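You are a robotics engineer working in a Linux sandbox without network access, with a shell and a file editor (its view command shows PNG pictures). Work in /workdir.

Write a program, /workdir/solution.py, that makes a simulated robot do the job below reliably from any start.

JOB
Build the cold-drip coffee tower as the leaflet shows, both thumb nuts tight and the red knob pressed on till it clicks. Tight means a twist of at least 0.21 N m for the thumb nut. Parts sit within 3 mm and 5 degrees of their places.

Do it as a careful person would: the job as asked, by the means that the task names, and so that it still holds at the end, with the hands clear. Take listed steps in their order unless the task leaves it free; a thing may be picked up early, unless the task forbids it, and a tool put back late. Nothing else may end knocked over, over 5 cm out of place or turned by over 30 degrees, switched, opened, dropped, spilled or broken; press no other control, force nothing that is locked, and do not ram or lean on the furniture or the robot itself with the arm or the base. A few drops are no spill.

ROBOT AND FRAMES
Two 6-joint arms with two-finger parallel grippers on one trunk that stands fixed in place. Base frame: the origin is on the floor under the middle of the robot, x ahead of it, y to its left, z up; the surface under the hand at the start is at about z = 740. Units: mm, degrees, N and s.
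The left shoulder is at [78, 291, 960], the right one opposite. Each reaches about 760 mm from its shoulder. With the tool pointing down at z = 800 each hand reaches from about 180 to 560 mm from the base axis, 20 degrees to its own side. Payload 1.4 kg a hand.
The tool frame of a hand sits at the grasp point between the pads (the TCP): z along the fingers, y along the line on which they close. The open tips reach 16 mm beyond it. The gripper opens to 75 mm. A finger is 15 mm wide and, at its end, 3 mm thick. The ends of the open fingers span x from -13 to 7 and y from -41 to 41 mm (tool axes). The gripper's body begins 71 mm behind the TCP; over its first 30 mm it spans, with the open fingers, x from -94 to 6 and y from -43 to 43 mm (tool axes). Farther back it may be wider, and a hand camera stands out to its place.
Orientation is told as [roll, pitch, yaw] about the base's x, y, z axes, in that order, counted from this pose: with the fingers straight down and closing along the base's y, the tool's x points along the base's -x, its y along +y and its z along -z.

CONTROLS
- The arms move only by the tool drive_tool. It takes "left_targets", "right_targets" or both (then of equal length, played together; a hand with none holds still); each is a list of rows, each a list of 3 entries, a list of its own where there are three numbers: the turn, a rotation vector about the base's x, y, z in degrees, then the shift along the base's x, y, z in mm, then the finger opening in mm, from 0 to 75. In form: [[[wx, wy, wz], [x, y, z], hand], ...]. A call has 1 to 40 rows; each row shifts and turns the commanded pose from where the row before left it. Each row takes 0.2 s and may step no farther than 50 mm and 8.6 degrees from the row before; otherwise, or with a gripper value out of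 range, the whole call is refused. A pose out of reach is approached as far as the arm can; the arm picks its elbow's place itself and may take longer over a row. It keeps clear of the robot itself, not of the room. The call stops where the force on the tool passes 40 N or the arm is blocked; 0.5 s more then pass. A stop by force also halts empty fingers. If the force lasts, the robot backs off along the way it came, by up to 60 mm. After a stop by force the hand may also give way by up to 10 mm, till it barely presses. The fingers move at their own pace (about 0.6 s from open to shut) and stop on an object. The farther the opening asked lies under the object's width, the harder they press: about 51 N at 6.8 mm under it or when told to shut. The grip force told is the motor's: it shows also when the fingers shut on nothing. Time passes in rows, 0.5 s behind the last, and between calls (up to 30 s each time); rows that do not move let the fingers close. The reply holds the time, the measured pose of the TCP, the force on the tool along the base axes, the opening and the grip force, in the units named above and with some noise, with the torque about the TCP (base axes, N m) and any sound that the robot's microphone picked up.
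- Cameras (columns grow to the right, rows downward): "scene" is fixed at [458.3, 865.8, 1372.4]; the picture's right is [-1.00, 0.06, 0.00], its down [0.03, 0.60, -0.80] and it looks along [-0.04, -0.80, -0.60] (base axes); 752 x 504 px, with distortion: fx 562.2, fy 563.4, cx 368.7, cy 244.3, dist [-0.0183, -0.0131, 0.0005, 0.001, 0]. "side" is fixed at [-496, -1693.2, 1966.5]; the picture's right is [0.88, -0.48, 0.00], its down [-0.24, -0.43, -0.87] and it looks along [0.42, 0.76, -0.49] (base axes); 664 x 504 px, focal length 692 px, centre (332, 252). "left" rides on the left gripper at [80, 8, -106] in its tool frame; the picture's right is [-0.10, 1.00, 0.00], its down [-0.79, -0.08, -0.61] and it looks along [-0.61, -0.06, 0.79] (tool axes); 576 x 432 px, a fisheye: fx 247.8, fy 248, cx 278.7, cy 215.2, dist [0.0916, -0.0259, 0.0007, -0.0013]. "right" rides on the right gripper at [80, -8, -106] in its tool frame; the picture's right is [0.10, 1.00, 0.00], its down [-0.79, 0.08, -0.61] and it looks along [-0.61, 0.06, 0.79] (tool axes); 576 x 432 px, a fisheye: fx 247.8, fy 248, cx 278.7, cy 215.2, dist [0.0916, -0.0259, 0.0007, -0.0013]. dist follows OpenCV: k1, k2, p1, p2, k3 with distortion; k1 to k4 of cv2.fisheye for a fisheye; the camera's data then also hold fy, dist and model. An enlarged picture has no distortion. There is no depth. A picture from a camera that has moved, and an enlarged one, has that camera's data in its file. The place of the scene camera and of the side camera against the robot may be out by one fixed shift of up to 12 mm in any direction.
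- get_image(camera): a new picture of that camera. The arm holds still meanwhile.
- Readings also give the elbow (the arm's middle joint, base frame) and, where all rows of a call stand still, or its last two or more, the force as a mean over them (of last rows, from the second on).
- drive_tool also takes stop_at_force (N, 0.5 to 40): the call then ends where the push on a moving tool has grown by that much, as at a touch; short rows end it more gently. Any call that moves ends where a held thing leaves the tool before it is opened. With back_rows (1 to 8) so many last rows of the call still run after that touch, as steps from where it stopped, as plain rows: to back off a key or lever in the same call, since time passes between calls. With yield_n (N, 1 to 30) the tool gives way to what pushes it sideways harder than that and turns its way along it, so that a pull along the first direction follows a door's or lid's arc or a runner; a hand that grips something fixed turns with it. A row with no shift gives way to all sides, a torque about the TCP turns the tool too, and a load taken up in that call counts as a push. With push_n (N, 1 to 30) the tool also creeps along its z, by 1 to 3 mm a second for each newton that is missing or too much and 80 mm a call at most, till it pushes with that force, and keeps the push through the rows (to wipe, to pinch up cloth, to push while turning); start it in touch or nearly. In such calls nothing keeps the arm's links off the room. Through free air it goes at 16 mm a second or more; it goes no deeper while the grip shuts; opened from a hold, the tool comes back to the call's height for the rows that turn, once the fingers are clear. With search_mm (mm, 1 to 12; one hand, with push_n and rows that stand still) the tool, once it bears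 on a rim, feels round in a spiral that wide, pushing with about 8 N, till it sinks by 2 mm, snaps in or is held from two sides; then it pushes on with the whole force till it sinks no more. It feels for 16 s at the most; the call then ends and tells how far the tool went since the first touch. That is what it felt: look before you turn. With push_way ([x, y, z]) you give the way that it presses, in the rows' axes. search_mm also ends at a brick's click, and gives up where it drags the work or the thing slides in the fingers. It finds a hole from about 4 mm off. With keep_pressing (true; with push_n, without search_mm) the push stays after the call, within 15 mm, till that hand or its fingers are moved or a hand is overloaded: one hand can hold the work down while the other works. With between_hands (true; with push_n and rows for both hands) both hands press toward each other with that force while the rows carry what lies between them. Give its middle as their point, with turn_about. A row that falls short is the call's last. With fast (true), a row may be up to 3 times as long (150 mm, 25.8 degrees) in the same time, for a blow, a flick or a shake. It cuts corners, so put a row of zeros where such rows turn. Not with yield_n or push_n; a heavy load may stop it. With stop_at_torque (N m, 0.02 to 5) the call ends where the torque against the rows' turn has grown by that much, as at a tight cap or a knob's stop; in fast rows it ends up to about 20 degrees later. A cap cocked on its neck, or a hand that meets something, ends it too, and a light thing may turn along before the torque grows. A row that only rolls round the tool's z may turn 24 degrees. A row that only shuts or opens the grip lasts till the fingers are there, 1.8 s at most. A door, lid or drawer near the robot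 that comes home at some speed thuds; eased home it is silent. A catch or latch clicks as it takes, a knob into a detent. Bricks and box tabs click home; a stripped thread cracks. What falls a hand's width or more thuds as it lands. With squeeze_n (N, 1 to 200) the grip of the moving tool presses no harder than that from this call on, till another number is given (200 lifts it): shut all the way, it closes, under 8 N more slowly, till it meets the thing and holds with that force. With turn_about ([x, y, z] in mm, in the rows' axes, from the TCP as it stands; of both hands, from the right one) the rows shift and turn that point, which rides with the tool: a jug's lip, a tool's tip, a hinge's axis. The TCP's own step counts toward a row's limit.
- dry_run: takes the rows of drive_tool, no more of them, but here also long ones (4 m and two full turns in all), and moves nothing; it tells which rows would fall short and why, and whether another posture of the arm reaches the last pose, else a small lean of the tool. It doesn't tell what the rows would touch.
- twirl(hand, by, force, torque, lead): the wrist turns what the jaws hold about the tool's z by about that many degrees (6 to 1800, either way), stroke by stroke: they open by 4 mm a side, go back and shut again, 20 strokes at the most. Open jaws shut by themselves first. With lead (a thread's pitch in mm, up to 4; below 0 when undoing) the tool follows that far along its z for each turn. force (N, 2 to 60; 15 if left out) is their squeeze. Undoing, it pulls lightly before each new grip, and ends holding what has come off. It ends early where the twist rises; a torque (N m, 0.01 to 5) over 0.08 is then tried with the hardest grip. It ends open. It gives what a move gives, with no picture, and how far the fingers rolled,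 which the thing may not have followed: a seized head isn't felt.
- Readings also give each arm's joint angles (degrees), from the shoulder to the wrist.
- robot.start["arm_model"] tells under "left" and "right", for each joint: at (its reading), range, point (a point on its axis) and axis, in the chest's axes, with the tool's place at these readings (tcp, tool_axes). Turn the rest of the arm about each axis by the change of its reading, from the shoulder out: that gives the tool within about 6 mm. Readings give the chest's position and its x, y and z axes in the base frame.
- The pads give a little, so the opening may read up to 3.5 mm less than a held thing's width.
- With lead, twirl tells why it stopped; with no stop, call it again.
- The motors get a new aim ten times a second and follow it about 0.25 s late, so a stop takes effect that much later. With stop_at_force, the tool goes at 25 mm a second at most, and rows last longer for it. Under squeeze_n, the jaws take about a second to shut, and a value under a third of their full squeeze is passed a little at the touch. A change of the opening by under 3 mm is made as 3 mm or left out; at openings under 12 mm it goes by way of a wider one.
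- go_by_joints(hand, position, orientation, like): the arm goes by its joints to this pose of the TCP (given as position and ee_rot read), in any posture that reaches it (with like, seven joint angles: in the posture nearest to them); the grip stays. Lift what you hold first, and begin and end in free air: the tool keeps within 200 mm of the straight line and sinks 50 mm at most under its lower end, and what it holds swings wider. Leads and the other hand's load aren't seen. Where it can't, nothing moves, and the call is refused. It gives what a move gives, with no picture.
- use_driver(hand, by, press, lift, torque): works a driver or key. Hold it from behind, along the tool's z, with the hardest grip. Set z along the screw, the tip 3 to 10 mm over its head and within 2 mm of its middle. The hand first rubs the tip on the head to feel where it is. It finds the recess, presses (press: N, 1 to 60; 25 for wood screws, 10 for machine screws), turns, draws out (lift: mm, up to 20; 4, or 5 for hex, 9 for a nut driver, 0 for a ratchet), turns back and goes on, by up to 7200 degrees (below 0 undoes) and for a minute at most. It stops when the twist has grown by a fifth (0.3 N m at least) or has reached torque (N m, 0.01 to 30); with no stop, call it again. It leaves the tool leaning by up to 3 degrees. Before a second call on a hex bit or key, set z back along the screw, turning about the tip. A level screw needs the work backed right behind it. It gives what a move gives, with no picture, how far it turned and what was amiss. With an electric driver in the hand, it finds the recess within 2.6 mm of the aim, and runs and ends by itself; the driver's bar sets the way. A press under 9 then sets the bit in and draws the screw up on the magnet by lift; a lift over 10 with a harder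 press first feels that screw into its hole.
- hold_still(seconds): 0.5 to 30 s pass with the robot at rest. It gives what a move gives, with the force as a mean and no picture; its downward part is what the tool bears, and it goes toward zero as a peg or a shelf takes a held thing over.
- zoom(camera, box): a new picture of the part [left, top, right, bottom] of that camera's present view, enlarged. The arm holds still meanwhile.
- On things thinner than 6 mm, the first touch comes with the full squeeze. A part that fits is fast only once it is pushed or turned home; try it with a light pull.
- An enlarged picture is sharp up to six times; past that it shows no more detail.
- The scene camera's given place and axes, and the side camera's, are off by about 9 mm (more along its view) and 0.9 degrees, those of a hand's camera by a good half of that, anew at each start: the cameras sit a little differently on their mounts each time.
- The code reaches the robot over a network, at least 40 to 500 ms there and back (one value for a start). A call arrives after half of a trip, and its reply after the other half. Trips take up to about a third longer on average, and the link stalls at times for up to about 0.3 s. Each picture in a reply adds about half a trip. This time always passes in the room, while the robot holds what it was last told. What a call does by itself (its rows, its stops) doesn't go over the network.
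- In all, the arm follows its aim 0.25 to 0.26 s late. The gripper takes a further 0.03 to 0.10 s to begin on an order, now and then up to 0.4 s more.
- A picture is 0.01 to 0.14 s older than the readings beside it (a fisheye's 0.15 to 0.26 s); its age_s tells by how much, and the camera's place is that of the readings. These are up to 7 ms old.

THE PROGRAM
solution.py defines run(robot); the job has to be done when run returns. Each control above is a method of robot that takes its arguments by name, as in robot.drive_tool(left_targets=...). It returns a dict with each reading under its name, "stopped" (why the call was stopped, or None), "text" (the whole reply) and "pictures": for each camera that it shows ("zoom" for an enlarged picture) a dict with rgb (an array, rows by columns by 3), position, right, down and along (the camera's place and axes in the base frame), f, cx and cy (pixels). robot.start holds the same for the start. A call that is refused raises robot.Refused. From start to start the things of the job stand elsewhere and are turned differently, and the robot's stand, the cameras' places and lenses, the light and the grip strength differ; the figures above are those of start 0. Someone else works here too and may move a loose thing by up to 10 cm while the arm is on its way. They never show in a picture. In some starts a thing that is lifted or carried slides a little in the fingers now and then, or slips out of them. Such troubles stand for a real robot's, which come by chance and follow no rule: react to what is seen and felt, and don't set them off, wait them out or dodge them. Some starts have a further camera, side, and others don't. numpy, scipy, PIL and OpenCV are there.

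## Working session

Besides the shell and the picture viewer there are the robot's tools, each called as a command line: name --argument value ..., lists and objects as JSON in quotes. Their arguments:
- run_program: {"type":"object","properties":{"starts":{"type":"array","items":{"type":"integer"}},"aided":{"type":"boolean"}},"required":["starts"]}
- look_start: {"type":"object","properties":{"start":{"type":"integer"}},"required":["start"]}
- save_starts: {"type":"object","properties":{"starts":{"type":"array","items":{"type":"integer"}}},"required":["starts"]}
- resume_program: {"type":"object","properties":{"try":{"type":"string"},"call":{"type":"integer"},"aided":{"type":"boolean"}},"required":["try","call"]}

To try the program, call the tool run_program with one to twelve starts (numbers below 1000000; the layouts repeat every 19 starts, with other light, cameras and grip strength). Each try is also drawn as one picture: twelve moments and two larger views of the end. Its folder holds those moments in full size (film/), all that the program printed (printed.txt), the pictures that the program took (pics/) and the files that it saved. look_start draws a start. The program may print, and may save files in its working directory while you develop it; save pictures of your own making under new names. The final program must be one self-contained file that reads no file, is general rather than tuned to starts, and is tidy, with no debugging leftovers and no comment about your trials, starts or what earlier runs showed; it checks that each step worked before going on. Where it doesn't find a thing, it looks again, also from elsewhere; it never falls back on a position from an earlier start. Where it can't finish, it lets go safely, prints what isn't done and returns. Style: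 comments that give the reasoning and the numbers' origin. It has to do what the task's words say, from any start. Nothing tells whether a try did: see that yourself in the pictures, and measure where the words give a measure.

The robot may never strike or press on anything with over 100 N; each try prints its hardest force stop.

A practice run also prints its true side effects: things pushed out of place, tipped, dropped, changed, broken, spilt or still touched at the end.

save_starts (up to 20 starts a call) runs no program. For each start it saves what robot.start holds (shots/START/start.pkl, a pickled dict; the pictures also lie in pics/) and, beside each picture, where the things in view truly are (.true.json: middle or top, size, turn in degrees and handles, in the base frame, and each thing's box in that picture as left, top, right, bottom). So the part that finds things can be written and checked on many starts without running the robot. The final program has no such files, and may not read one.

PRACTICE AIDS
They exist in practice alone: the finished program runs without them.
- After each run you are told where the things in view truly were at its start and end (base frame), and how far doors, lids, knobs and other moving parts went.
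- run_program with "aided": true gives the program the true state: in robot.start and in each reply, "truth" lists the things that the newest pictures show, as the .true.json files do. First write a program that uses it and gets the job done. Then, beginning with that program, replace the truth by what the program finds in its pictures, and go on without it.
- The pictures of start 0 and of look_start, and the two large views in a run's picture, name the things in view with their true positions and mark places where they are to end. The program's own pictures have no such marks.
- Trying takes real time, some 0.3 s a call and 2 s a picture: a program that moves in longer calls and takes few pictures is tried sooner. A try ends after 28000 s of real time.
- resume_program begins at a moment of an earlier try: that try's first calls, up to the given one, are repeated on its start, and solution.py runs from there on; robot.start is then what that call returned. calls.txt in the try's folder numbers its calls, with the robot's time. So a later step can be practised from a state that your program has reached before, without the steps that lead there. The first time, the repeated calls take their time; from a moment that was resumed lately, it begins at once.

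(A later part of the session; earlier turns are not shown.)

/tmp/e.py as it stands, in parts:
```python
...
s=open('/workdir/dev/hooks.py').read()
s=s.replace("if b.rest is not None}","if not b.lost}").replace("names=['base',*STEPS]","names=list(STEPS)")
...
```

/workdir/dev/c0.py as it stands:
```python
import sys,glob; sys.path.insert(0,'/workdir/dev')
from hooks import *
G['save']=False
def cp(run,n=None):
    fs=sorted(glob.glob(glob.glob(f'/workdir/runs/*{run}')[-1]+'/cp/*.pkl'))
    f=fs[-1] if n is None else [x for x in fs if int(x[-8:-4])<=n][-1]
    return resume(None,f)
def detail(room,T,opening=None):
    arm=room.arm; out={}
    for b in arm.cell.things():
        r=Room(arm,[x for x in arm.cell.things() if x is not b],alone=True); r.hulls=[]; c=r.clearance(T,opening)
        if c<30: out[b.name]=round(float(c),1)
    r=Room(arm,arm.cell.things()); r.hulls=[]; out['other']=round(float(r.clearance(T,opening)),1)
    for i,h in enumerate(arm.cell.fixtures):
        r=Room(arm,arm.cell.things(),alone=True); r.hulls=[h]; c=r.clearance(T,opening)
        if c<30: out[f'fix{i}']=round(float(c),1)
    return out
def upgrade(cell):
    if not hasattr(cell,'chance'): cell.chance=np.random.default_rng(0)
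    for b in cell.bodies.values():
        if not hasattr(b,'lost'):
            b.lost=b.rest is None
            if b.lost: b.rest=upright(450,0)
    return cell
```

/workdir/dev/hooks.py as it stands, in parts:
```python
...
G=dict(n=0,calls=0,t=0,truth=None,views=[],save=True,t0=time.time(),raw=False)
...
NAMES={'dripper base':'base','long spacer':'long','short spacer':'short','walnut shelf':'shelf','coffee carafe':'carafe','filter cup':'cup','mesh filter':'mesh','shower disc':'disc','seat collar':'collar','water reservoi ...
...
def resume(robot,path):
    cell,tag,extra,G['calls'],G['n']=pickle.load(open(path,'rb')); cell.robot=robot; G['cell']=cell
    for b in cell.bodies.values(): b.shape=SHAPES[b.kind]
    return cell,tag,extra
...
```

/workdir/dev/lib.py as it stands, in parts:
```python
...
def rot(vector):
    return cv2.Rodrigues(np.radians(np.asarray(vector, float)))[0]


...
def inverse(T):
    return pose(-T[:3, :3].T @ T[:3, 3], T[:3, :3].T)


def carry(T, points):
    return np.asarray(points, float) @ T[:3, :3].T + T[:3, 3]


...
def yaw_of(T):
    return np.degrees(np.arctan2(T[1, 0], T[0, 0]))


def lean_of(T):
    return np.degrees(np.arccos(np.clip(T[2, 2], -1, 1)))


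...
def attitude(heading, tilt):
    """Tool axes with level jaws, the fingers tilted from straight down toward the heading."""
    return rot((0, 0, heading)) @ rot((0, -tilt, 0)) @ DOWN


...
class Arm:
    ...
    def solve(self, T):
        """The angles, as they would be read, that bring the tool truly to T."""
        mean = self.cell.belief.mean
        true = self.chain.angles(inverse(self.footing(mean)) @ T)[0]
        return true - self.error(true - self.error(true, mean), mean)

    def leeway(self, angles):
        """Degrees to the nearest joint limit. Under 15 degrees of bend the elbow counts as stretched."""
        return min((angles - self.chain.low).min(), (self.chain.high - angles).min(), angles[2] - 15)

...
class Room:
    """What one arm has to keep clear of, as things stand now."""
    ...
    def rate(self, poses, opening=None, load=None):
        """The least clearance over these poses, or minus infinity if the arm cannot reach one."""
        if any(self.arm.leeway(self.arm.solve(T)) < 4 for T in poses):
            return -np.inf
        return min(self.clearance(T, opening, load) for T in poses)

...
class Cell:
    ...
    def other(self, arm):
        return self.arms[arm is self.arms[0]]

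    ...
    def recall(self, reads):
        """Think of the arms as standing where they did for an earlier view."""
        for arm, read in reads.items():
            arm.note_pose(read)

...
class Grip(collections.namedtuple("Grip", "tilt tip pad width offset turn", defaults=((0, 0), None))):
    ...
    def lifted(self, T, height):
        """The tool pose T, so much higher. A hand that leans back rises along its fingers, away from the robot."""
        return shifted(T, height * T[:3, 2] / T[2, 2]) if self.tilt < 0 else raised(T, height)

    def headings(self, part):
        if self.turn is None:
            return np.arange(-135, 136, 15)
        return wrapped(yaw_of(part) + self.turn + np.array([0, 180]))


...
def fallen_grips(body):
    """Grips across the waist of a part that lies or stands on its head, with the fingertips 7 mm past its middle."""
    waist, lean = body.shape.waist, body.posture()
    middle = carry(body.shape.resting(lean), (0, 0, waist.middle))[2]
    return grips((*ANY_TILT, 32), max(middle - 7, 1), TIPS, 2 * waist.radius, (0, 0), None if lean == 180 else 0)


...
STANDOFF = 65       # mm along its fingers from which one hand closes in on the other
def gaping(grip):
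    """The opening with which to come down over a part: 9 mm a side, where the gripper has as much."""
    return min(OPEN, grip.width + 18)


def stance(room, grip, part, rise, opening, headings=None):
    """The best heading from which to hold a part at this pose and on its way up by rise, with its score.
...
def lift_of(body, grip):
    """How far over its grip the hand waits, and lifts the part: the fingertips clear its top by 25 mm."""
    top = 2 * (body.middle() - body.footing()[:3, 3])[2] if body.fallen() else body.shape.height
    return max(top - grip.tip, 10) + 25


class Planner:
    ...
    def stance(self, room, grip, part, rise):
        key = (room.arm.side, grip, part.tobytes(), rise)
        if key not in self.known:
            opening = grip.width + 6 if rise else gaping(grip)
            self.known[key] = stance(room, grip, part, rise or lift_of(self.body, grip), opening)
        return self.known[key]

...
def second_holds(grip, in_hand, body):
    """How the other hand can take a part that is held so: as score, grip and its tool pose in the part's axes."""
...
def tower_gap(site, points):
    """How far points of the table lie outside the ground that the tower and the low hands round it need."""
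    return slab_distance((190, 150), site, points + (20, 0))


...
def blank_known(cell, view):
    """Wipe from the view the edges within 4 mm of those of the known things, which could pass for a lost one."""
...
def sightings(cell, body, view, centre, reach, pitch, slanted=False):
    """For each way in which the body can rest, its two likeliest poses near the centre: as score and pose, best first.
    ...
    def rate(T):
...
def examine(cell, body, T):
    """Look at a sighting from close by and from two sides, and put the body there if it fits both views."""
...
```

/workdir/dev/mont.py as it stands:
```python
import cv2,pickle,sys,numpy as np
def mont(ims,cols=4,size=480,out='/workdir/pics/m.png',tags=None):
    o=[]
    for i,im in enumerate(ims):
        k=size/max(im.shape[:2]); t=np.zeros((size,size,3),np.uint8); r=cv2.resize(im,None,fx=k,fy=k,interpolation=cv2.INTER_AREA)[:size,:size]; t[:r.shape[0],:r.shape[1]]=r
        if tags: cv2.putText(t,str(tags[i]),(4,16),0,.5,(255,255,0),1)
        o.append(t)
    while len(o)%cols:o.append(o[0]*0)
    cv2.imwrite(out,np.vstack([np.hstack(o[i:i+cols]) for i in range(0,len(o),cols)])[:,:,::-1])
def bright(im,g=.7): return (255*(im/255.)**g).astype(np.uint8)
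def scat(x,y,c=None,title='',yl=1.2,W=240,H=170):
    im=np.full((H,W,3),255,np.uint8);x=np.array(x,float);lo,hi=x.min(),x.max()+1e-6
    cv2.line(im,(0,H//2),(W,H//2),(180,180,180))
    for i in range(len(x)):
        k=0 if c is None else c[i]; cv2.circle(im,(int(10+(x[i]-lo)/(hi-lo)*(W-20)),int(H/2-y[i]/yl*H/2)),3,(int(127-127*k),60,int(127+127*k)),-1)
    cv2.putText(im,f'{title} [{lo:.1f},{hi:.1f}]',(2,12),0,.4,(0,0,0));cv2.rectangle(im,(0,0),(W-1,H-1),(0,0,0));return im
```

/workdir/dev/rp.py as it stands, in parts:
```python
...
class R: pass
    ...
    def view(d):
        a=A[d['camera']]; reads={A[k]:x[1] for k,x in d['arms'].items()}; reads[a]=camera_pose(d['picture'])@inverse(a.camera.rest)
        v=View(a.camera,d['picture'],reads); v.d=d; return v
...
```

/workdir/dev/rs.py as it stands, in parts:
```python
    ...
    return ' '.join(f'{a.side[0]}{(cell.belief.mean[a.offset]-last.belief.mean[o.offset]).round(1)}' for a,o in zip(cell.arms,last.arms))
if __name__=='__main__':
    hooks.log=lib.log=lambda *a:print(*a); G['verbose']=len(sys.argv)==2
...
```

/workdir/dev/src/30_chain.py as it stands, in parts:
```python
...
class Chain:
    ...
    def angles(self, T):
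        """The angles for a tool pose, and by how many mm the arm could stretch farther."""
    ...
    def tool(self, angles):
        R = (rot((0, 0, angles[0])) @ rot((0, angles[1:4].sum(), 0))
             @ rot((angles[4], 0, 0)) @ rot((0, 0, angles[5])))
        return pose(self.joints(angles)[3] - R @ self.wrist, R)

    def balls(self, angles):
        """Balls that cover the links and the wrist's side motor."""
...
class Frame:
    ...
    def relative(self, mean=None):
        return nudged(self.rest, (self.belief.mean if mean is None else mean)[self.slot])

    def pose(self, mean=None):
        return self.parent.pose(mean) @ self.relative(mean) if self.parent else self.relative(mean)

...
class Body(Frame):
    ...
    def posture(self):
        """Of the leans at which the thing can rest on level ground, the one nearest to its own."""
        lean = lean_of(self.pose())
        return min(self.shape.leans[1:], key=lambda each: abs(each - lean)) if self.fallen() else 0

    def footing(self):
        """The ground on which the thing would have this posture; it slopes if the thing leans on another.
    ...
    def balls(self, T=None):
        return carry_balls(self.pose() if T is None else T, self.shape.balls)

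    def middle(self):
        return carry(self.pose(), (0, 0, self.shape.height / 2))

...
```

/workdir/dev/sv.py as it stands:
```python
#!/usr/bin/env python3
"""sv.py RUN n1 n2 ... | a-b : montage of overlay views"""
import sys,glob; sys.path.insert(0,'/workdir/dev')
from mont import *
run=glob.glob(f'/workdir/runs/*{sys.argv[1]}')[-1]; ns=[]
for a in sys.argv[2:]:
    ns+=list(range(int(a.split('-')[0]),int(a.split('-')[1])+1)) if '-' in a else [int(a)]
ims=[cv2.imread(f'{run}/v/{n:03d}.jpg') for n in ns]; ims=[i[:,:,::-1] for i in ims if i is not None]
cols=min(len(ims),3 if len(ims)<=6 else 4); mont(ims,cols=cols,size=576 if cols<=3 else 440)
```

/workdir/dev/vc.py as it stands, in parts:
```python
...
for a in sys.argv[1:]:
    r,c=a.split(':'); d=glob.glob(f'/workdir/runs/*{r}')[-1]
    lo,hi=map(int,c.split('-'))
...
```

View /workdir/pics/m.png

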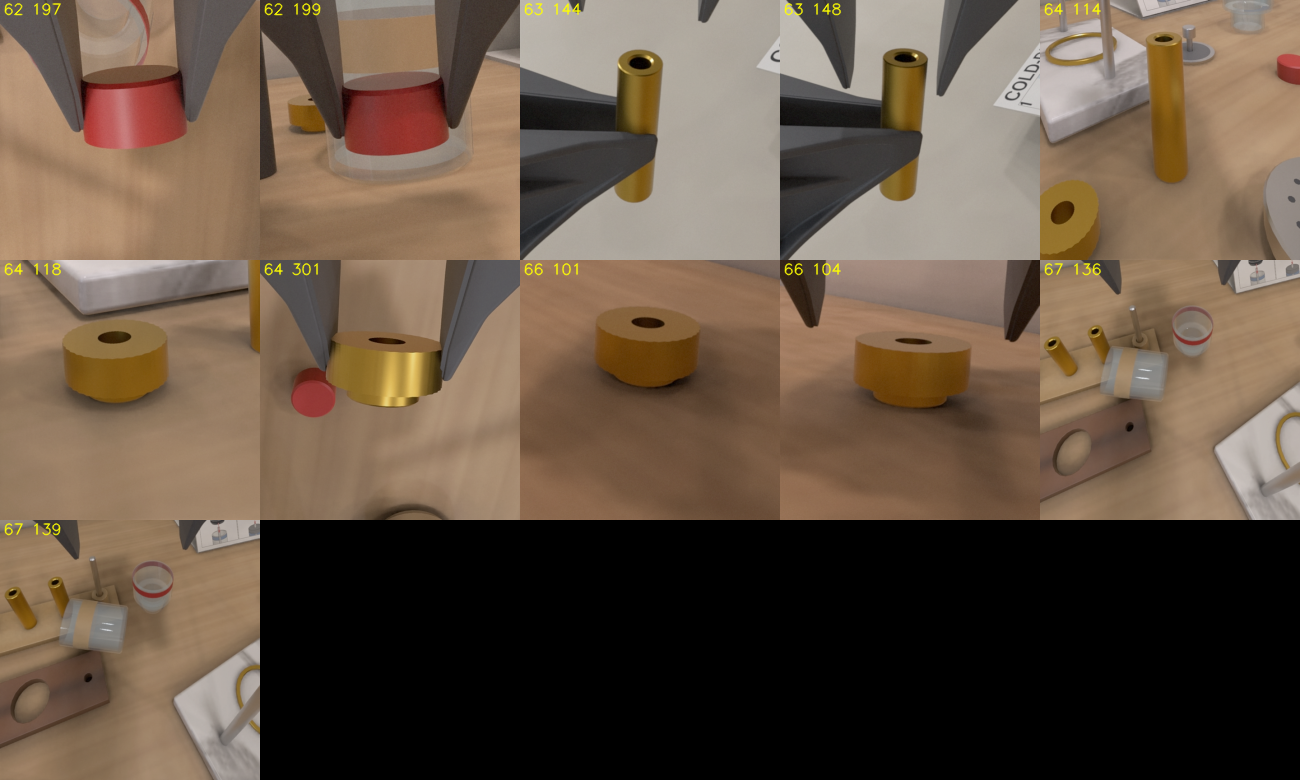

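```bash
cd /workdir; cat > dev/ex.py <<'E'
"""ex.py [-q] RUN:call ... : redo a saved examination offline, and show its views"""
from c0 import *
import time
def load(a):
    r,c=a.split(':'); d=glob.glob(f'/workdir/runs/*{r}')[-1]
    f=[x for x in sorted(glob.glob(d+'/cp/*.examine')) if int(x[-12:-8])<=int(c)][-1]
    return load_file(f)
def load_file(f):
    cell,tag,(body,views,centre,truth)=resume(None,f); return cell,body,views,centre,truth
def redo(cell,body,views,centre,quiet=True):
    it=iter(views); old=lib.look,lib.log,lib.checkpoint
    def look(*a,**k):
        v=next(it,None)
        if v: cell.recall(v.reads)
        return v
    lib.look=look; lib.checkpoint=lambda *a:None; lib.log=(lambda *a:None) if quiet else print
    try: return examine(cell,body,pose(centre-(0,0,body.shape.height/2)))
    finally: lib.look,lib.log,lib.checkpoint=old
if __name__=='__main__':
    G['verbose']=0; ims=[]
    for a in [a for a in sys.argv[1:] if a[0]!='-']:
        cell,body,views,centre,truth=load(a); t=time.time()
        print(a,body.name,centre,[(t['centre'],t['tilt']) for t in truth if NAMES.get(t['name'])==body.kind])
        if '-n' not in sys.argv:
            ok=redo(cell,body,views,centre,'-q' in sys.argv); print('  ->',ok,body.middle(),round(lean_of(body.pose())),round(time.time()-t,1))
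        for v in views:
            im=cv2.resize((255*(v.rgb/255.)**.7).astype(np.uint8)[::-1,::-1,::-1],(330,330),interpolation=cv2.INTER_AREA); cv2.putText(im,a[-8:],(3,14),0,.5,(0,255,255),1,cv2.LINE_AA); ims.append(im)
    C=4; ims+=[np.zeros_like(ims[0])]*(-len(ims)%C)
    cv2.imwrite('/workdir/pics/m.png',np.vstack([np.hstack(ims[i:i+C]) for i in range(0,len(ims),C)]))
E
cd dev; python3 ex.py -n 045_start63:146 045_start64:118 045_start64:299 045_start66:103 045_start67:138 045_start61:61; grep "examine" ../runs/045_start66/log.txt | grep "^\[103" | cut -c1-200
```

```text
045_start63:146 short 1 [ 436.35 -148.53  749.  ] [([601.0, 182.0, 785.0], 0), ([435.0, -144.0, 748.0], 90)]
045_start64:118 nut 1 [470.18 261.11 747.  ] [([303.0, 330.0, 747.0], 0)]
045_start64:299 cup [513.   -47.   775.45] [([510.0, -31.0, 769.0], 68)]
045_start66:103 nut 2 [360.87 109.57 747.  ] [([358.0, 108.0, 747.0], 180)]
045_start67:138 carafe [506.66 257.23 768.1 ] [([497.0, 260.0, 773.0], 80)]
045_start61:61 reservoir [325.53  81.94 768.4 ] [([331.0, 79.0, 775.0], 101)]
[103 t210 r374] examine nut 2 [360.87 108.07 740.  ] 0 [(np.float64(0.89), np.int64(176), np.float64(1.0), np.float64(0.7)), (np.float64(0.84), np.int64(174), np.float64(1.0), np.float64(0.6))]
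[103 t210 r374] examine nut 2 [365.37 106.57 754.  ] 180 [(np.float64(0.81), np.int64(199), np.float64(1.0), np.float64(0.8)), (np.float64(0.84), np.int64(198), np.float64(1.0), np.float64(1.2))]
[103 t210 r374] examine nut 2 [347.92 114.16 754.  ] 90 [(np.float64(0.4), np.int64(203), np.float64(1.0), np.float64(2.0)), (np.float64(0.27), np.int64(186), np.float64(1.0), np.float64(2.4))]
[103 t210 r375] examine nut 2 [360.87 108.07 740.  ] 0 [(np.float64(0.89), np.int64(176), np.float64(1.0), np.float64(0.7)), (np.float64(0.85), np.int64(174), np.float64(1.0), np.float64(0.6))]
[103 t210 r375] examine nut 2 [363.87 109.57 754.  ] 180 [(np.float64(0.83), np.int64(202), np.float64(1.0), np.float64(0.9)), (np.float64(0.84), np.int64(197), np.float64(1.0), np.float64(0.7))]
[103 t210 r375] examine nut 2 [348.9  100.04 754.  ] 90 [(np.float64(0.33), np.int64(184), np.float64(1.0), np.float64(2.7)), (np.float64(0.46), np.int64(202), np.float64(1.0), np.float64(1.5))]
```

View /workdir/pics/m.png

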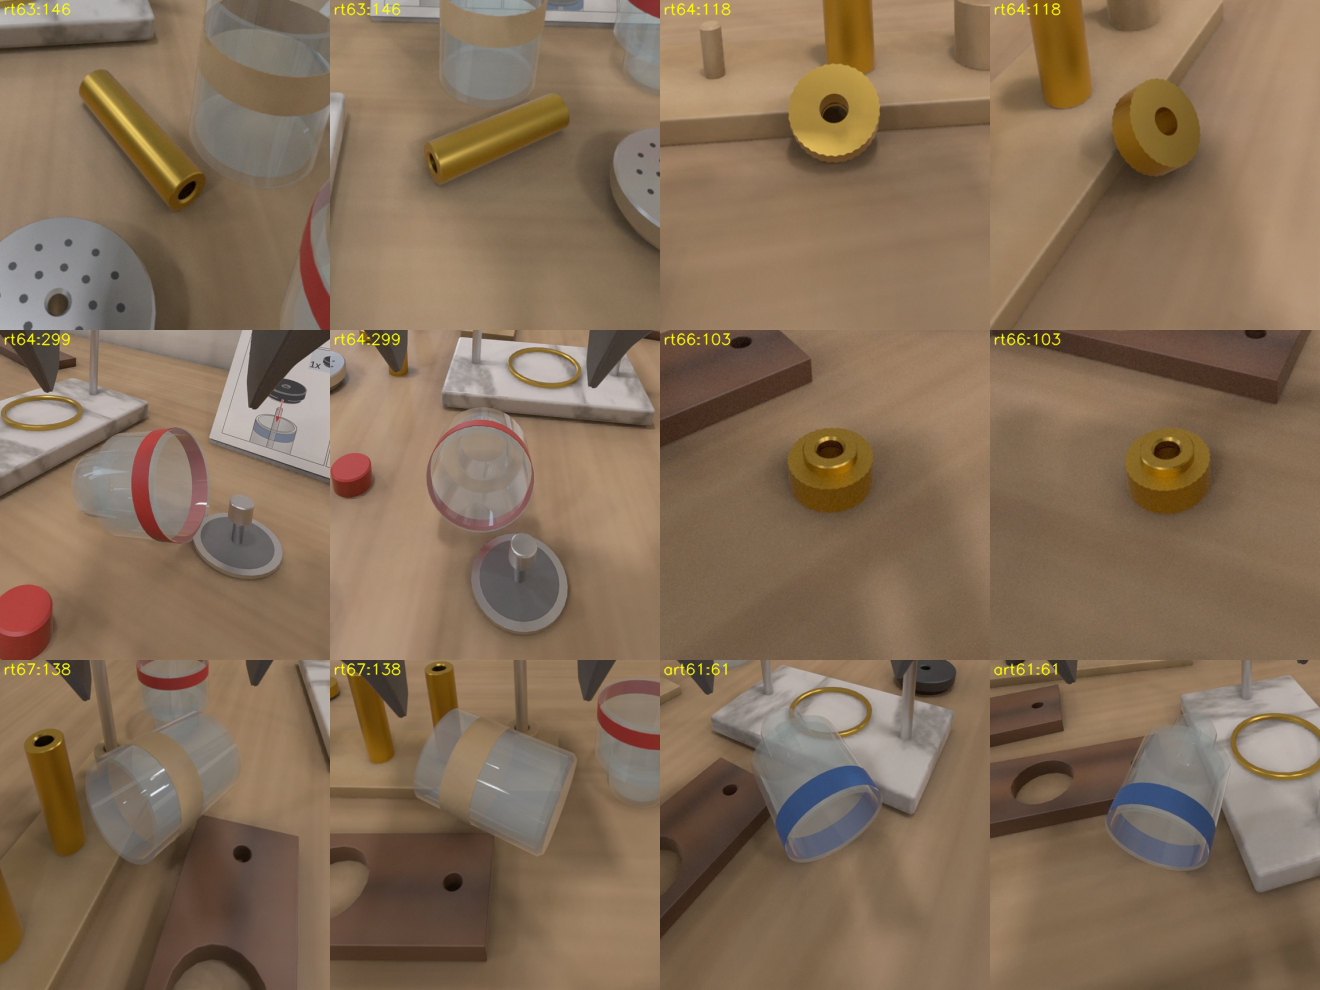

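```bash
cd /workdir/dev; cat > pk.py <<'E'
from ex import *
G['verbose']=0
for a in sys.argv[1:]:
    cell,body,views,centre,truth=load(a); ok=redo(cell,body,views,centre); F=body.footing()
    print(a,body.name,ok,body.middle(),round(lean_of(body.pose())),'posture',body.posture(),'yaw',round(yaw_of(F)))
    for arm,grip in itertools.product(cell.arms,fallen_grips(body)):
        room=Room(arm,[body],alone=True)
        for h in grip.headings(F):
            T=grip.tool(F,h); lw=[round(arm.leeway(arm.solve(grip.lifted(T,z)))) for z in (4,lift_of(body,grip))]
            if min(lw)>2:
                sc,_=stance(room,grip,F,lift_of(body,grip),gaping(grip),[h])
                print('  ',arm.side,grip.tilt,round(h),lw,round(sc,1),detail(room,grip.lifted(T,4),gaping(grip)) if not np.isfinite(sc) else len(second_holds(grip,inverse(T)@body.pose(),body)))
E
python3 pk.py 045_start63:146 045_start64:118 045_start64:299 045_start67:138 2>&1 | cut -c1-200
```

```text
045_start63:146 short 1 True [ 431.63 -151.67  749.89] 89 posture 90 yaw 119
   left 42 -61 [46, 45] -inf {'leaflet': 6.9, 'rack': 6.9, 'base': 6.3, 'long 2': 6.9, 'long 1': 6.9, 'carafe': -4.5, 'shelf 1': 6.9, 'cup': 6.9, 'mesh': 6.9, 'short 2': 6.9, 'short 1': 6.9, 'disc': 6
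   left 48 -61 [55, 54] -inf {'leaflet': 6.9, 'rack': 6.9, 'base': -2.9, 'long 2': 6.9, 'long 1': 6.9, 'carafe': 0.6, 'shelf 1': 6.9, 'cup': 6.9, 'mesh': 6.9, 'short 2': 6.9, 'short 1': 6.9, 'disc': 6
   left 32 -61 [25, 22] -inf {'leaflet': 6.9, 'rack': 6.9, 'base': 6.9, 'long 2': 6.9, 'long 1': 6.9, 'carafe': -6.9, 'shelf 1': 6.9, 'cup': 6.9, 'mesh': 6.9, 'short 2': 6.9, 'short 1': 6.9, 'disc': 6
   right 20 119 [15, 15] -inf {'leaflet': 6.8, 'rack': 6.8, 'base': 6.8, 'long 2': 6.8, 'long 1': 6.8, 'carafe': -11.7, 'shelf 1': 6.8, 'cup': 6.8, 'mesh': 6.8, 'short 2': 6.8, 'short 1': 6.8, 'disc':
   right 20 -61 [35, 35] -inf {'leaflet': 6.9, 'rack': 6.9, 'base': 6.9, 'long 2': 6.9, 'long 1': 6.9, 'carafe': -9.7, 'shelf 1': 6.9, 'cup': 6.9, 'mesh': 6.9, 'short 2': 6.9, 'short 1': 6.9, 'disc': 
   right 5 119 [23, 23] -inf {'leaflet': 6.8, 'rack': 6.8, 'base': 6.8, 'long 2': 6.8, 'long 1': 6.8, 'carafe': -7.1, 'shelf 1': 6.8, 'cup': 6.8, 'mesh': 6.8, 'short 2': 6.8, 'short 1': 6.8, 'disc': 6
   right 5 -61 [42, 42] -inf {'leaflet': 6.9, 'rack': 6.9, 'base': 6.9, 'long 2': 6.9, 'long 1': 6.9, 'carafe': -11.6, 'shelf 1': 6.9, 'cup': 6.9, 'mesh': 6.9, 'short 2': 6.9, 'short 1': 6.9, 'disc': 
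   right 42 -61 [23, 23] -inf {'leaflet': 6.9, 'rack': 6.9, 'base': -23.5, 'long 2': 6.9, 'long 1': 6.9, 'carafe': -4.5, 'shelf 1': 6.9, 'cup': 6.9, 'mesh': 6.9, 'short 2': 6.9, 'short 1': 6.9, 'disc'
   right 48 -61 [19, 19] -inf {'leaflet': 6.9, 'rack': 6.9, 'base': -41.6, 'long 2': 6.9, 'long 1': 6.9, 'carafe': 0.6, 'shelf 1': 6.9, 'cup': 6.9, 'mesh': 6.9, 'short 2': 6.9, 'short 1': 6.9, 'disc':
   right -10 119 [30, 31] -inf {'leaflet': 7.0, 'rack': 7.0, 'base': -13.2, 'long 2': 7.0, 'long 1': 7.0, 'carafe': 3.8, 'shelf 1': 7.0, 'cup': 7.0, 'mesh': 7.0, 'short 2': 7.0, 'short 1': 7.0, 'disc'
   right -10 -61 [48, 41] -inf {'leaflet': 6.8, 'rack': 6.8, 'base': 6.8, 'long 2': 6.8, 'long 1': 6.8, 'carafe': -10.4, 'shelf 1': 6.8, 'cup': -6.5, 'mesh': 6.8, 'short 2': 6.8, 'short 1': 6.8, 'disc
   right -22 119 [36, 38] -inf {'leaflet': 7.0, 'rack': 7.0, 'base': -39.0, 'long 2': 7.0, 'long 1': 7.0, 'carafe': 6.5, 'shelf 1': 7.0, 'cup': 7.0, 'mesh': 7.0, 'short 2': 7.0, 'short 1': 7.0, 'disc'
   right -22 -61 [42, 34] -inf {'leaflet': 6.8, 'rack': 6.8, 'base': 6.8, 'long 2': 6.8, 'long 1': 6.8, 'carafe': -9.5, 'shelf 1': 6.8, 'cup': -12.4, 'mesh': 6.8, 'short 2': 6.8, 'short 1': 6.8, 'disc
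   right 32 119 [8, 8] -inf {'leaflet': 6.9, 'rack': 6.9, 'base': 6.9, 'long 2': 6.9, 'long 1': 6.9, 'carafe': -7.8, 'shelf 1': 6.9, 'cup': -11.8, 'mesh': 6.9, 'short 2': 6.9, 'short 1': 6.9, 'disc': 
   right 32 -61 [29, 29] -inf {'leaflet': 6.9, 'rack': 6.9, 'base': 6.9, 'long 2': 6.9, 'long 1': 6.9, 'carafe': -6.9, 'shelf 1': 6.9, 'cup': 6.9, 'mesh': 6.9, 'short 2': 6.9, 'short 1': 6.9, 'disc': 
045_start64:118 nut 1 True [471.42 261.08 753.77] 46 posture 90 yaw 174
   left 42 -6 [35, 30] -inf {'leaflet': 14.2, 'rack': 6.8, 'base': 14.2, 'long 2': 14.2, 'long 1': 14.2, 'carafe': 14.2, 'shelf 1': 14.2, 'cup': 14.2, 'mesh': 14.2, 'short 2': 14.2, 'short 1': -1.1, '
   left 48 -6 [46, 40] -inf {'leaflet': 14.2, 'rack': 6.9, 'base': 14.2, 'long 2': 14.2, 'long 1': 14.2, 'carafe': 14.2, 'shelf 1': 14.2, 'cup': 14.2, 'mesh': 14.2, 'short 2': 14.2, 'short 1': 3.5, 'd
   left 32 -6 [16, 11] -inf {'leaflet': 13.0, 'rack': 6.2, 'base': 13.0, 'long 2': 13.0, 'long 1': 13.0, 'carafe': 13.0, 'shelf 1': 13.0, 'cup': 13.0, 'mesh': 13.0, 'short 2': 13.0, 'short 1': -7.4, '
045_start64:299 cup True [508.91 -31.07 769.39] 68 posture 70 yaw -90
   left 42 -90 [37, 32] -inf {'base': -12.1, 'cup': 8.9, 'mesh': 27.6, 'other': -4.3}
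   left 48 -90 [43, 40] -inf {'base': -10.8, 'cup': 8.9, 'mesh': 26.4, 'knob': 29.6, 'other': 3.7}
   left 32 -90 [22, 15] -inf {'base': -15.5, 'cup': 8.9, 'other': -27.0}
   right 20 90 [29, 22] 11.3 0
   right 42 90 [49, 45] -inf {'carafe': 1.6, 'cup': 8.9, 'mesh': 28.7, 'reservoir': -6.1, 'other': 31.2}
   right 48 90 [44, 44] -inf {'carafe': 1.5, 'cup': 8.9, 'mesh': 28.2, 'reservoir': -6.1, 'other': 31.2}
   right -10 -90 [3, 4] 3.3 0
   right -22 -90 [6, 9] 0.1 0
   right 32 90 [42, 36] 3.0 0
045_start67:138 carafe True [509.35 263.6  773.65] 80 posture 72 yaw 70
   left 20 70 [34, 23] -inf {'rack': 0.9, 'carafe': 9.1, 'shelf 1': 16.5, 'short 2': 28.8, 'short 1': 0.3, 'valve': -11.4, 'other': 31.5}
   left 20 -110 [5, 3] -inf {'rack': 2.3, 'long 2': 20.7, 'long 1': -21.3, 'carafe': 9.1, 'shelf 1': 14.5, 'cup': 28.3, 'short 2': 21.3, 'short 1': 6.1, 'valve': -11.5, 'other': 30.8}
   left 5 70 [27, 15] -inf {'rack': 0.1, 'long 1': 22.8, 'carafe': 9.1, 'shelf 1': 19.1, 'short 2': 13.2, 'short 1': 0.3, 'valve': -5.6, 'other': 31.2}
   left 5 -110 [13, 13] -inf {'rack': 2.3, 'long 1': 8.7, 'carafe': 9.1, 'shelf 1': 15.5, 'cup': 15.7, 'short 1': 20.3, 'valve': -11.4, 'other': 30.6}
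   left 42 70 [38, 30] -inf {'rack': 2.3, 'carafe': 9.1, 'shelf 1': 14.9, 'cup': 16.7, 'short 1': 21.0, 'valve': -11.5, 'other': 31.3}
   left 48 70 [36, 31] -inf {'rack': 2.3, 'base': 26.4, 'carafe': 9.1, 'shelf 1': 13.2, 'cup': 11.4, 'short 1': 26.1, 'valve': -10.6, 'other': 31.2}
   left -10 -110 [19, 19] -inf {'rack': 1.2, 'carafe': 9.1, 'shelf 1': 19.9, 'cup': 3.9, 'valve': -8.1, 'other': 31.9}
   left -22 -110 [23, 25] -inf {'rack': 0.1, 'base': 24.3, 'carafe': 9.1, 'shelf 1': 19.0, 'cup': -5.6, 'short 1': 24.8, 'valve': -3.2, 'other': 31.8}
   left 32 70 [39, 27] -inf {'rack': 1.5, 'carafe': 9.1, 'shelf 1': 15.4, 'cup': 23.9, 'short 1': 11.7, 'valve': -11.5, 'other': 31.4}
```

```bash
cd /workdir; awk -F'[][ ]' '$2>=171 && $2<=220' runs/045_start64/log.txt | cut -c1-210; awk -F'[][ ]' '$2>=79 && $2<=88' runs/045_start65/log.txt | cut -c1-210;  grep SURVEY runs/045_start65/log.txt | cut -c1-400
```

```text
[171 t318 r386] STOPPED drive_tool stopped in row 5 (left hand): the force on the tool changed by as much as was asked; the commanded pose now lies on the row's line, as far along as the tool got
[171 t318 r386] set down at [421.67 200.35 740.23] 0.48308447493605067
[174 t321 r389]   v 64 L short 1 ok q0.89 s0.8 n192 d[ 0.4 -2.9 -0.8] [-0.2  0.1  0. ]
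[174 t321 r393] relocate short 1 [419.85 199.99] [420. 200.] 0.0 26.173769728382794 left (Grip(tilt=35, tip=45, pad=(-3, 0, 3), width=18, offset=(0, 0), turn=None), np.int64(-15), np.int64(-15))
[177 t327 r398]   v 65 L short 1 ok q0.94 s1.6 n195 d[ 1.1  2.1 -0.1] [-0.2  0.1 -1.1]
[180 t331 r402]   v 66 L short 1 ok q0.87 s1.5 n199 d[ 0.2 -2.3 -0.4] [-0.3  0.   0.3]
[181 t333 r403] take miss [ 0.31 -0.06 -7.83]
[182 t335 r404] take miss [-0.05 -0.23  0.59]
[183 t336 r405] closed 15.9 [-0.34 -0.24 -0.48  0.02 -1.12 -0.2 ]
[186 t340 r410]   v 67 L short 1 ok q0.93 s1.4 n129 d[-0.4 -1.1 -0. ] [-1.7  0.7  0. ]
[191 t349 r419] STOPPED drive_tool stopped in row 6 (left hand): the force on the tool changed by as much as was asked; the commanded pose now lies on the row's line, as far along as the tool got
[191 t349 r419] set down at [422.67 199.24 739.95] 0.3881315990170513
[194 t352 r422]   v 68 L short 1 ok q0.85 s1.1 n192 d[-0.5 -1.2 -0.3] [-0.3  0.1 -1. ]
[194 t352 r425] relocate nut 1 [476.97 260.5 ] [380. 160.] 0.0 16.679699542450184 left (Grip(tilt=-22, tip=4.5, pad=(1.5, 0, 12), width=28, offset=(0, 0), turn=None), np.int64(0), np.int64(-120))
[195 t359 r429] SHORT rip_width: 25.9
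[197 t360 r431]   v 69 L nut 1 ok q0.96 s1.0 n145 d[ 2.7 -0.5  2.4] [ 0.2 -0.5  0.1]
[198 t361 r432] SHORT ip_width: 25.9
[199 t362 r433] SHORT ip_width: 25.9
[200 t363 r433] SHORT ip_width: 25.9
[201 t364 r434] SHORT ip_width: 25.9
[202 t364 r435]   v 70 L nut 1 ok q0.96 s0.6 n159 d[0.3 0.3 0.6] [ 0.1 -0.1  0. ]
[203 t365 r436] SHORT ip_width: 25.9
[204 t366 r436] SHORT ip_width: 25.9
[205 t367 r437] SHORT ip_width: 25.9
[205 t367 r437] take miss [  95.08  -18.24 -132.33]
[206 t372 r440] take miss [ 70.11  -3.24 -75.41]
[207 t379 r445] STOPPED drive_tool stopped in row 30 (left hand): the force on the tool passed its limit at 45 N (the readings are from after the stop); the commanded pose is now the measured one
[207 t379 r445] take miss [32.86 -3.28 -7.29]
[208 t383 r446] STOPPED drive_tool stopped in row 11 (left hand): the force on the tool passed its limit at 41 N (the readings are from after the stop); the commanded pose is now the measured one
[209 t384 r448] closed 27.3 [ -6.73  -7.34  16.12 -29.65  99.65  26.36]
[212 t394 r458]   v 71 L nut 1 BAD q0.18 s3.7 n127 d[-1.7 -1.  -5.7] [  1.9 -13.8   1.4]
[212 t394 r458]   v 71 L nut 1 BAD q0.25 s2.7 n127 d[-1.9 -1.1 -7.2] [  2.6 -19.2   2. ]
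[212 t394 r459]   v 71 L nut 1 ok q0.42 s1.5 n127 d[-2.7 -1.2 -8.9] [  2.7 -20.3   2.1]
[212 t394 r459]   v 71 L nut 1 ok q0.62 s1.1 n124 d[2.8 0.7 4.6] [ 0.2  1.1 -0.1]
[217 t403 r466] STOPPED drive_tool stopped in row 4 (left hand): the force on the tool changed by as much as was asked; the commanded pose now lies on the row's line, as far along as the tool got
[217 t403 r466] set down at [378.   161.32 741.02] 0.9823119666435504
[220 t406 r468]   v 72 L nut 1 ok q0.90 s1.2 n175 d[0.4 3.6 0.6] [-0.   0.   0.3]
[220 t406 r468] DONE nut 1 [375.55 163.63 747.  ] truth [([303.0, 330.0, 747.0], -19.0, 0)] base [([558.0, 95.0, 852.0], -1.0, 0)]
[220 t406 r468] STALE [] [('short spacer', 180)]
[79 t142 r216]   v 43 L shelf 2 ok q0.95 s0.9 n192 d[-0.2 -0.6  1.1] [-0.1  0.1  1.1]
[79 t142 r216] DONE shelf 2 [421.81 138.23 746.  ] truth [([433.0, 133.0, 746.0], 91.0, 0), ([277.0, 180.0, 746.0], -81.0, 0)] base [([307.0, -106.0, 852.0], -3.0, 0)]
[82 t149 r221]   v 44 L nut 2 ok q0.71 s1.1 n118 d[-2.2  1.9  1. ] [0.1 0.3 0. ]
[82 t149 r221]   v 44 L nut 2 ok q0.70 s1.0 n118 d[-2.2  1.8  1. ] [0.1 0.2 0. ]
[82 t149 r221]   v 44 L nut 2 ok q0.86 s0.6 n101 d[ 0.  -0.   0.6] [0.  0.1 0. ]
[87 t157 r226] TROUBLE nut 2 drop the fingers did not get round the nut truth [([192.0, 188.0, 747.0], -165.0, 0)] base [([307.0, -106.0, 852.0], -3.0, 0)]
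[87 t157 r226] CP nut 2
[41 t26 r111] SURVEY rss 146 lost [] shift[10.3 -2. ] turn-0.2 base:0.4 long 2:1.4 long 1:0.7 carafe:2.0 shelf 1:0.8 cup:1.0 mesh:0.6 short 2:1.4 short 1:0.9 disc:1.2 shelf 2:0.6 collar:1.5 nut 1:303.0 nut 2:1.4 reservoir:1.2 valve:0.6 lid:1.0
```

```bash
cd /workdir/dev; cat > mt.py <<'E'
from c0 import *
import time
for r in sys.argv[1:]:
    cell,tag,_=cp(r); giver=[a for a in cell.arms if a.held][0]; body=giver.held; taker=cell.other(giver)
    t=time.time(); holds=second_holds(giver.grip,body.relative(),body); print(r,giver.side,giver.grip,len(holds),round(time.time()-t,1),[(round(h[0],1),h[1].tilt) for h in holds])
    draws = cell.chance.uniform((330, -300, 850, -130, -10, -120), (580, 300, 1100, 30, 120, 120), (3000, 6)); n=[0,0,0,0]; t=time.time()
    for x, y, z, heading, tilt, roll in draws:
        T = pose((x, y, z), attitude(giver.sign * heading, tilt) @ rot((0, 0, roll)))
        leeway = giver.leeway(giver.solve(T))
        if leeway > 10:
            n[0]+=1
            for score, grip, hold in holds:
                least = min(leeway, taker.leeway(taker.chain.angles(T @ body.relative() @ hold)[0]))
                if least > 12:
                    n[1]+=1
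                    taking = T @ body.relative() @ hold
                    rooms = [Room(arm, [body], alone=True) for arm in (giver, taker)]
                    rooms[0].balls = np.vstack([rooms[0].balls, taker.chain.balls(taker.chain.angles(taking)[0])])
                    if all(room.rate([at, at @ pose((0, 0, -STANDOFF))]) > 15 for room, at in zip(rooms, (T, taking))):
                        n[2]+=1
                        if n[2]<12: print('  ',np.array([x,y,z,heading,tilt,roll]).round(),round(least),round(tower_gap(cell.site,T[:2,3])))
    print(n,time.time()-t)
E
python3 mt.py 045_start60 045_start61 | cut -c1-300
```

```text
045_start60 right Grip(tilt=20, tip=1, pad=(1.5, 0, 12), width=28, offset=(0, 0), turn=None) 25 1.4 [(7.8, 20), (7.8, 20), (np.float64(7.6), 0), (np.float64(7.5), 20), (7.4, 42), (7.4, 42), (7.4, 42), (7.4, 42), (np.float64(7.3), 20), (np.float64(7.3), 0), (np.float64(7.2), 5), (7.2, 48), (7.2, 48),
   [ 517.  132. 1069.  -71.   71.   68.] 15 49
   [ 517.  132. 1069.  -71.   71.   68.] 19 49
   [ 570.  -10. 1015.  -86.   79.   58.] 15 5
   [ 376.  181. 1012.  -86.   79.   90.] 19 116
   [ 376.  181. 1012.  -86.   79.   90.] 24 116
   [ 376.  181. 1012.  -86.   79.   90.] 23 116
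   [ 376.  181. 1012.  -86.   79.   90.] 18 116
   [ 376.  181. 1012.  -86.   79.   90.] 14 116
   [ 392.  140. 1039.  -86.   91.   75.] 25 74
   [ 371.   40. 1009.  -96.   66.  100.] 27 9
   [ 548.   80. 1041.  -41.  100.   39.] 16 40
[980, 150, 52, 0] 2.5506134033203125
045_start61 right Grip(tilt=-10, tip=np.float64(21.4), pad=(1.5, 0, 12), width=56, offset=(0, 0), turn=0) 25 1.2 [(8.0, 45), (8.0, 45), (8.0, 45), (8.0, 45), (8.0, 45), (8.0, 45), (8.0, 45), (8.0, 45), (7.8, 55), (7.8, 55), (7.8, 55), (7.8, 55), (7.8, 55), (7.8, 55), (7.8, 55), (7.8, 55), (7.6, 35),
   [443. 154. 943. -19.  68.  86.] 18 76
   [443. 154. 943. -19.  68.  86.] 18 76
   [443. 154. 943. -19.  68.  86.] 18 76
   [443. 154. 943. -19.  68.  86.] 16 76
   [ 344. -184. 1071.  -19.   55.  109.] 16 112
   [392. 252. 938. -18.  67.  79.] 17 173
   [ 503.  -68. 1018.  -33.   28.  116.] 16 72
   [ 404. -292. 1091.   -2.   80.  109.] 15 221
   [ 404. -292. 1091.   -2.   80.  109.] 15 221
   [ 404. -292. 1091.   -2.   80.  109.] 15 221
   [436. 192. 914.  -7.  74.  62.] 24 114
[1042, 241, 22, 0] 3.115941047668457
```

```bash
cd /workdir; python3 dev/sv.py 045_start65 44 45 46; cp pics/m.png pics/m1.png; grep "sighting" runs/045_start62/log.txt | sed -n 4,22p; ls runs/045_start62/cp | tr '\n' ' '; cd dev; python3 - <<'E'
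from c0 import *
ims=[]
for f in sorted(glob.glob('/workdir/runs/045_start62/cp/*.seek')):
    if 190<int(f[-9:-5])<240:
        cell,tag,(body,view,centre,truth)=resume(None,f); cell.recall(view.reads)
        t=np.array([t['centre'] for t in truth if NAMES.get(t['name'])=='carafe'][0],float)
        blank_known(cell,view); s=sightings(cell,body,view,centre,130,3)
        print(f[-9:],centre,t,[(round(float(sc),2),round(lean_of(T)),carry(T,(0,0,37)).round()[:2]) for sc,T in s[:5]])
        ims.append(cv2.resize(view.rgb[::-1,::-1,::-1],(440,440)))
cv2.imwrite('/workdir/pics/m.png',np.hstack(ims[:3]))
E
```

```text
[197 t453 r549] sighting carafe [234.81 184.93 768.1 ] 90 0.19
[201 t483 r579] sighting carafe [238.92 150.81 768.1 ] 90 0.19
[205 t509 r607] sighting carafe [242.5   93.08 786.09] 90 0.18
[209 t536 r638] sighting carafe [245.77 241.33 768.1 ] 90 0.18
[216 t578 r669] sighting carafe [285.44 249.66 762.94] 55 0.18
[221 t613 r714] sighting carafe [230.67 224.81 766.63] 72 0.16
[233 t705 r816] sighting carafe [580.15 131.29 762.94] 55 0.24
[237 t724 r833] sighting carafe [550.62 130.87 762.94] 55 0.23
[240 t739 r850] sighting carafe [568.51 116.35 762.94] 55 0.26
[244 t759 r871] sighting carafe [598.51 116.35 762.94] 55 0.25
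[248 t778 r893] sighting carafe [584.16  91.76 766.63] 72 0.21
[252 t800 r916] sighting carafe [596.48  90.43 768.1 ] 90 0.17
[256 t820 r938] sighting carafe [601.63  79.22 768.1 ] 90 0.16
[263 t854 r974] sighting carafe [556.62 130.87 762.94] 55 0.24
[281 t954 r1068] sighting carafe [241.5   18.67 768.1 ] 90 0.22
[289 t1002 r1107] sighting carafe [591.87 442.48 766.63] 72 0.31
[304 t1038 r1128] sighting long 1 [403.81 311.03 760.95] 90 0.28
0056.pkl 0059.seek 0063.examine 0115.pkl 0117.seek 0121.examine 0133.pkl 0136.seek 0140.examine 0193.pkl 0195.seek 0197.seek 0201.examine 0205.examine 0209.examine 0216.examine 0221.examine 0225.examine 0227.seek 0229.seek 0231.seek 0233.seek 0237.examine 0237.pkl 0238.seek 0240.seek 0244.examine 0248.examine 0252.examine 0256.examine 0260.examine 0261.seek 0263.seek 0267.examine 0268.seek 0270.seek 0273.seek 0276.seek 0278.seek 0281.seek 0286.examine 0287.seek 0289.seek 0302.pkl 0304.seek 0308.examine 0195.seek [303.27 227.66 777.  ] [228. 185. 768.] [(0.18, 90, array([206.,  97.])), (0.18, 90, array([209., 242.])), (0.18, 72, array([290., 202.])), (0.16, 72, array([236., 190.])), (0.14, 0, array([197., 182.]))]
0197.seek [303.27 227.66 777.  ] [228. 185. 768.] [(0.19, 90, array([200., 173.])), (0.19, 90, array([203., 143.])), (0.18, 55, array([290., 220.])), (0.16, 55, array([236., 208.])), (0.15, 72, array([215., 187.]))]
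0227.seek [290. 300. 777.] [228. 185. 768.] [(0.22, 72, array([219., 175.])), (0.2, 90, array([207., 242.])), (0.19, 72, array([407., 298.])), (0.19, 55, array([410., 302.])), (0.19, 90, array([207., 275.]))]
0229.seek [290. 100. 777.] [228. 185. 768.] [(0.19, 90, array([204., 112.])), (0.19, 90, array([198., -29.])), (0.18, 55, array([286., 212.])), (0.16, 55, array([241., 206.])), (0.15, 72, array([201., 145.]))]
0231.seek [480. 300. 777.] [228. 185. 768.] [(0.18, 55, array([487., 423.])), (0.12, 90, array([539., 241.])), (0.12, 90, array([530., 241.])), (0.12, 72, array([500., 426.])), (0.11, 55, array([458., 423.]))]
0233.seek [480. 100. 777.] [228. 185. 768.] [(0.24, 55, array([578., 101.])), (0.23, 55, array([545., 101.])), (0.21, 72, array([579.,  56.])), (0.19, 72, array([552.,  71.])), (0.13, 90, array([600.,  38.]))]Traceback (most recent call last):
  File "<stdin>", line 5, in <module>
AttributeError: 'NoneType' object has no attribute 'reads'
```

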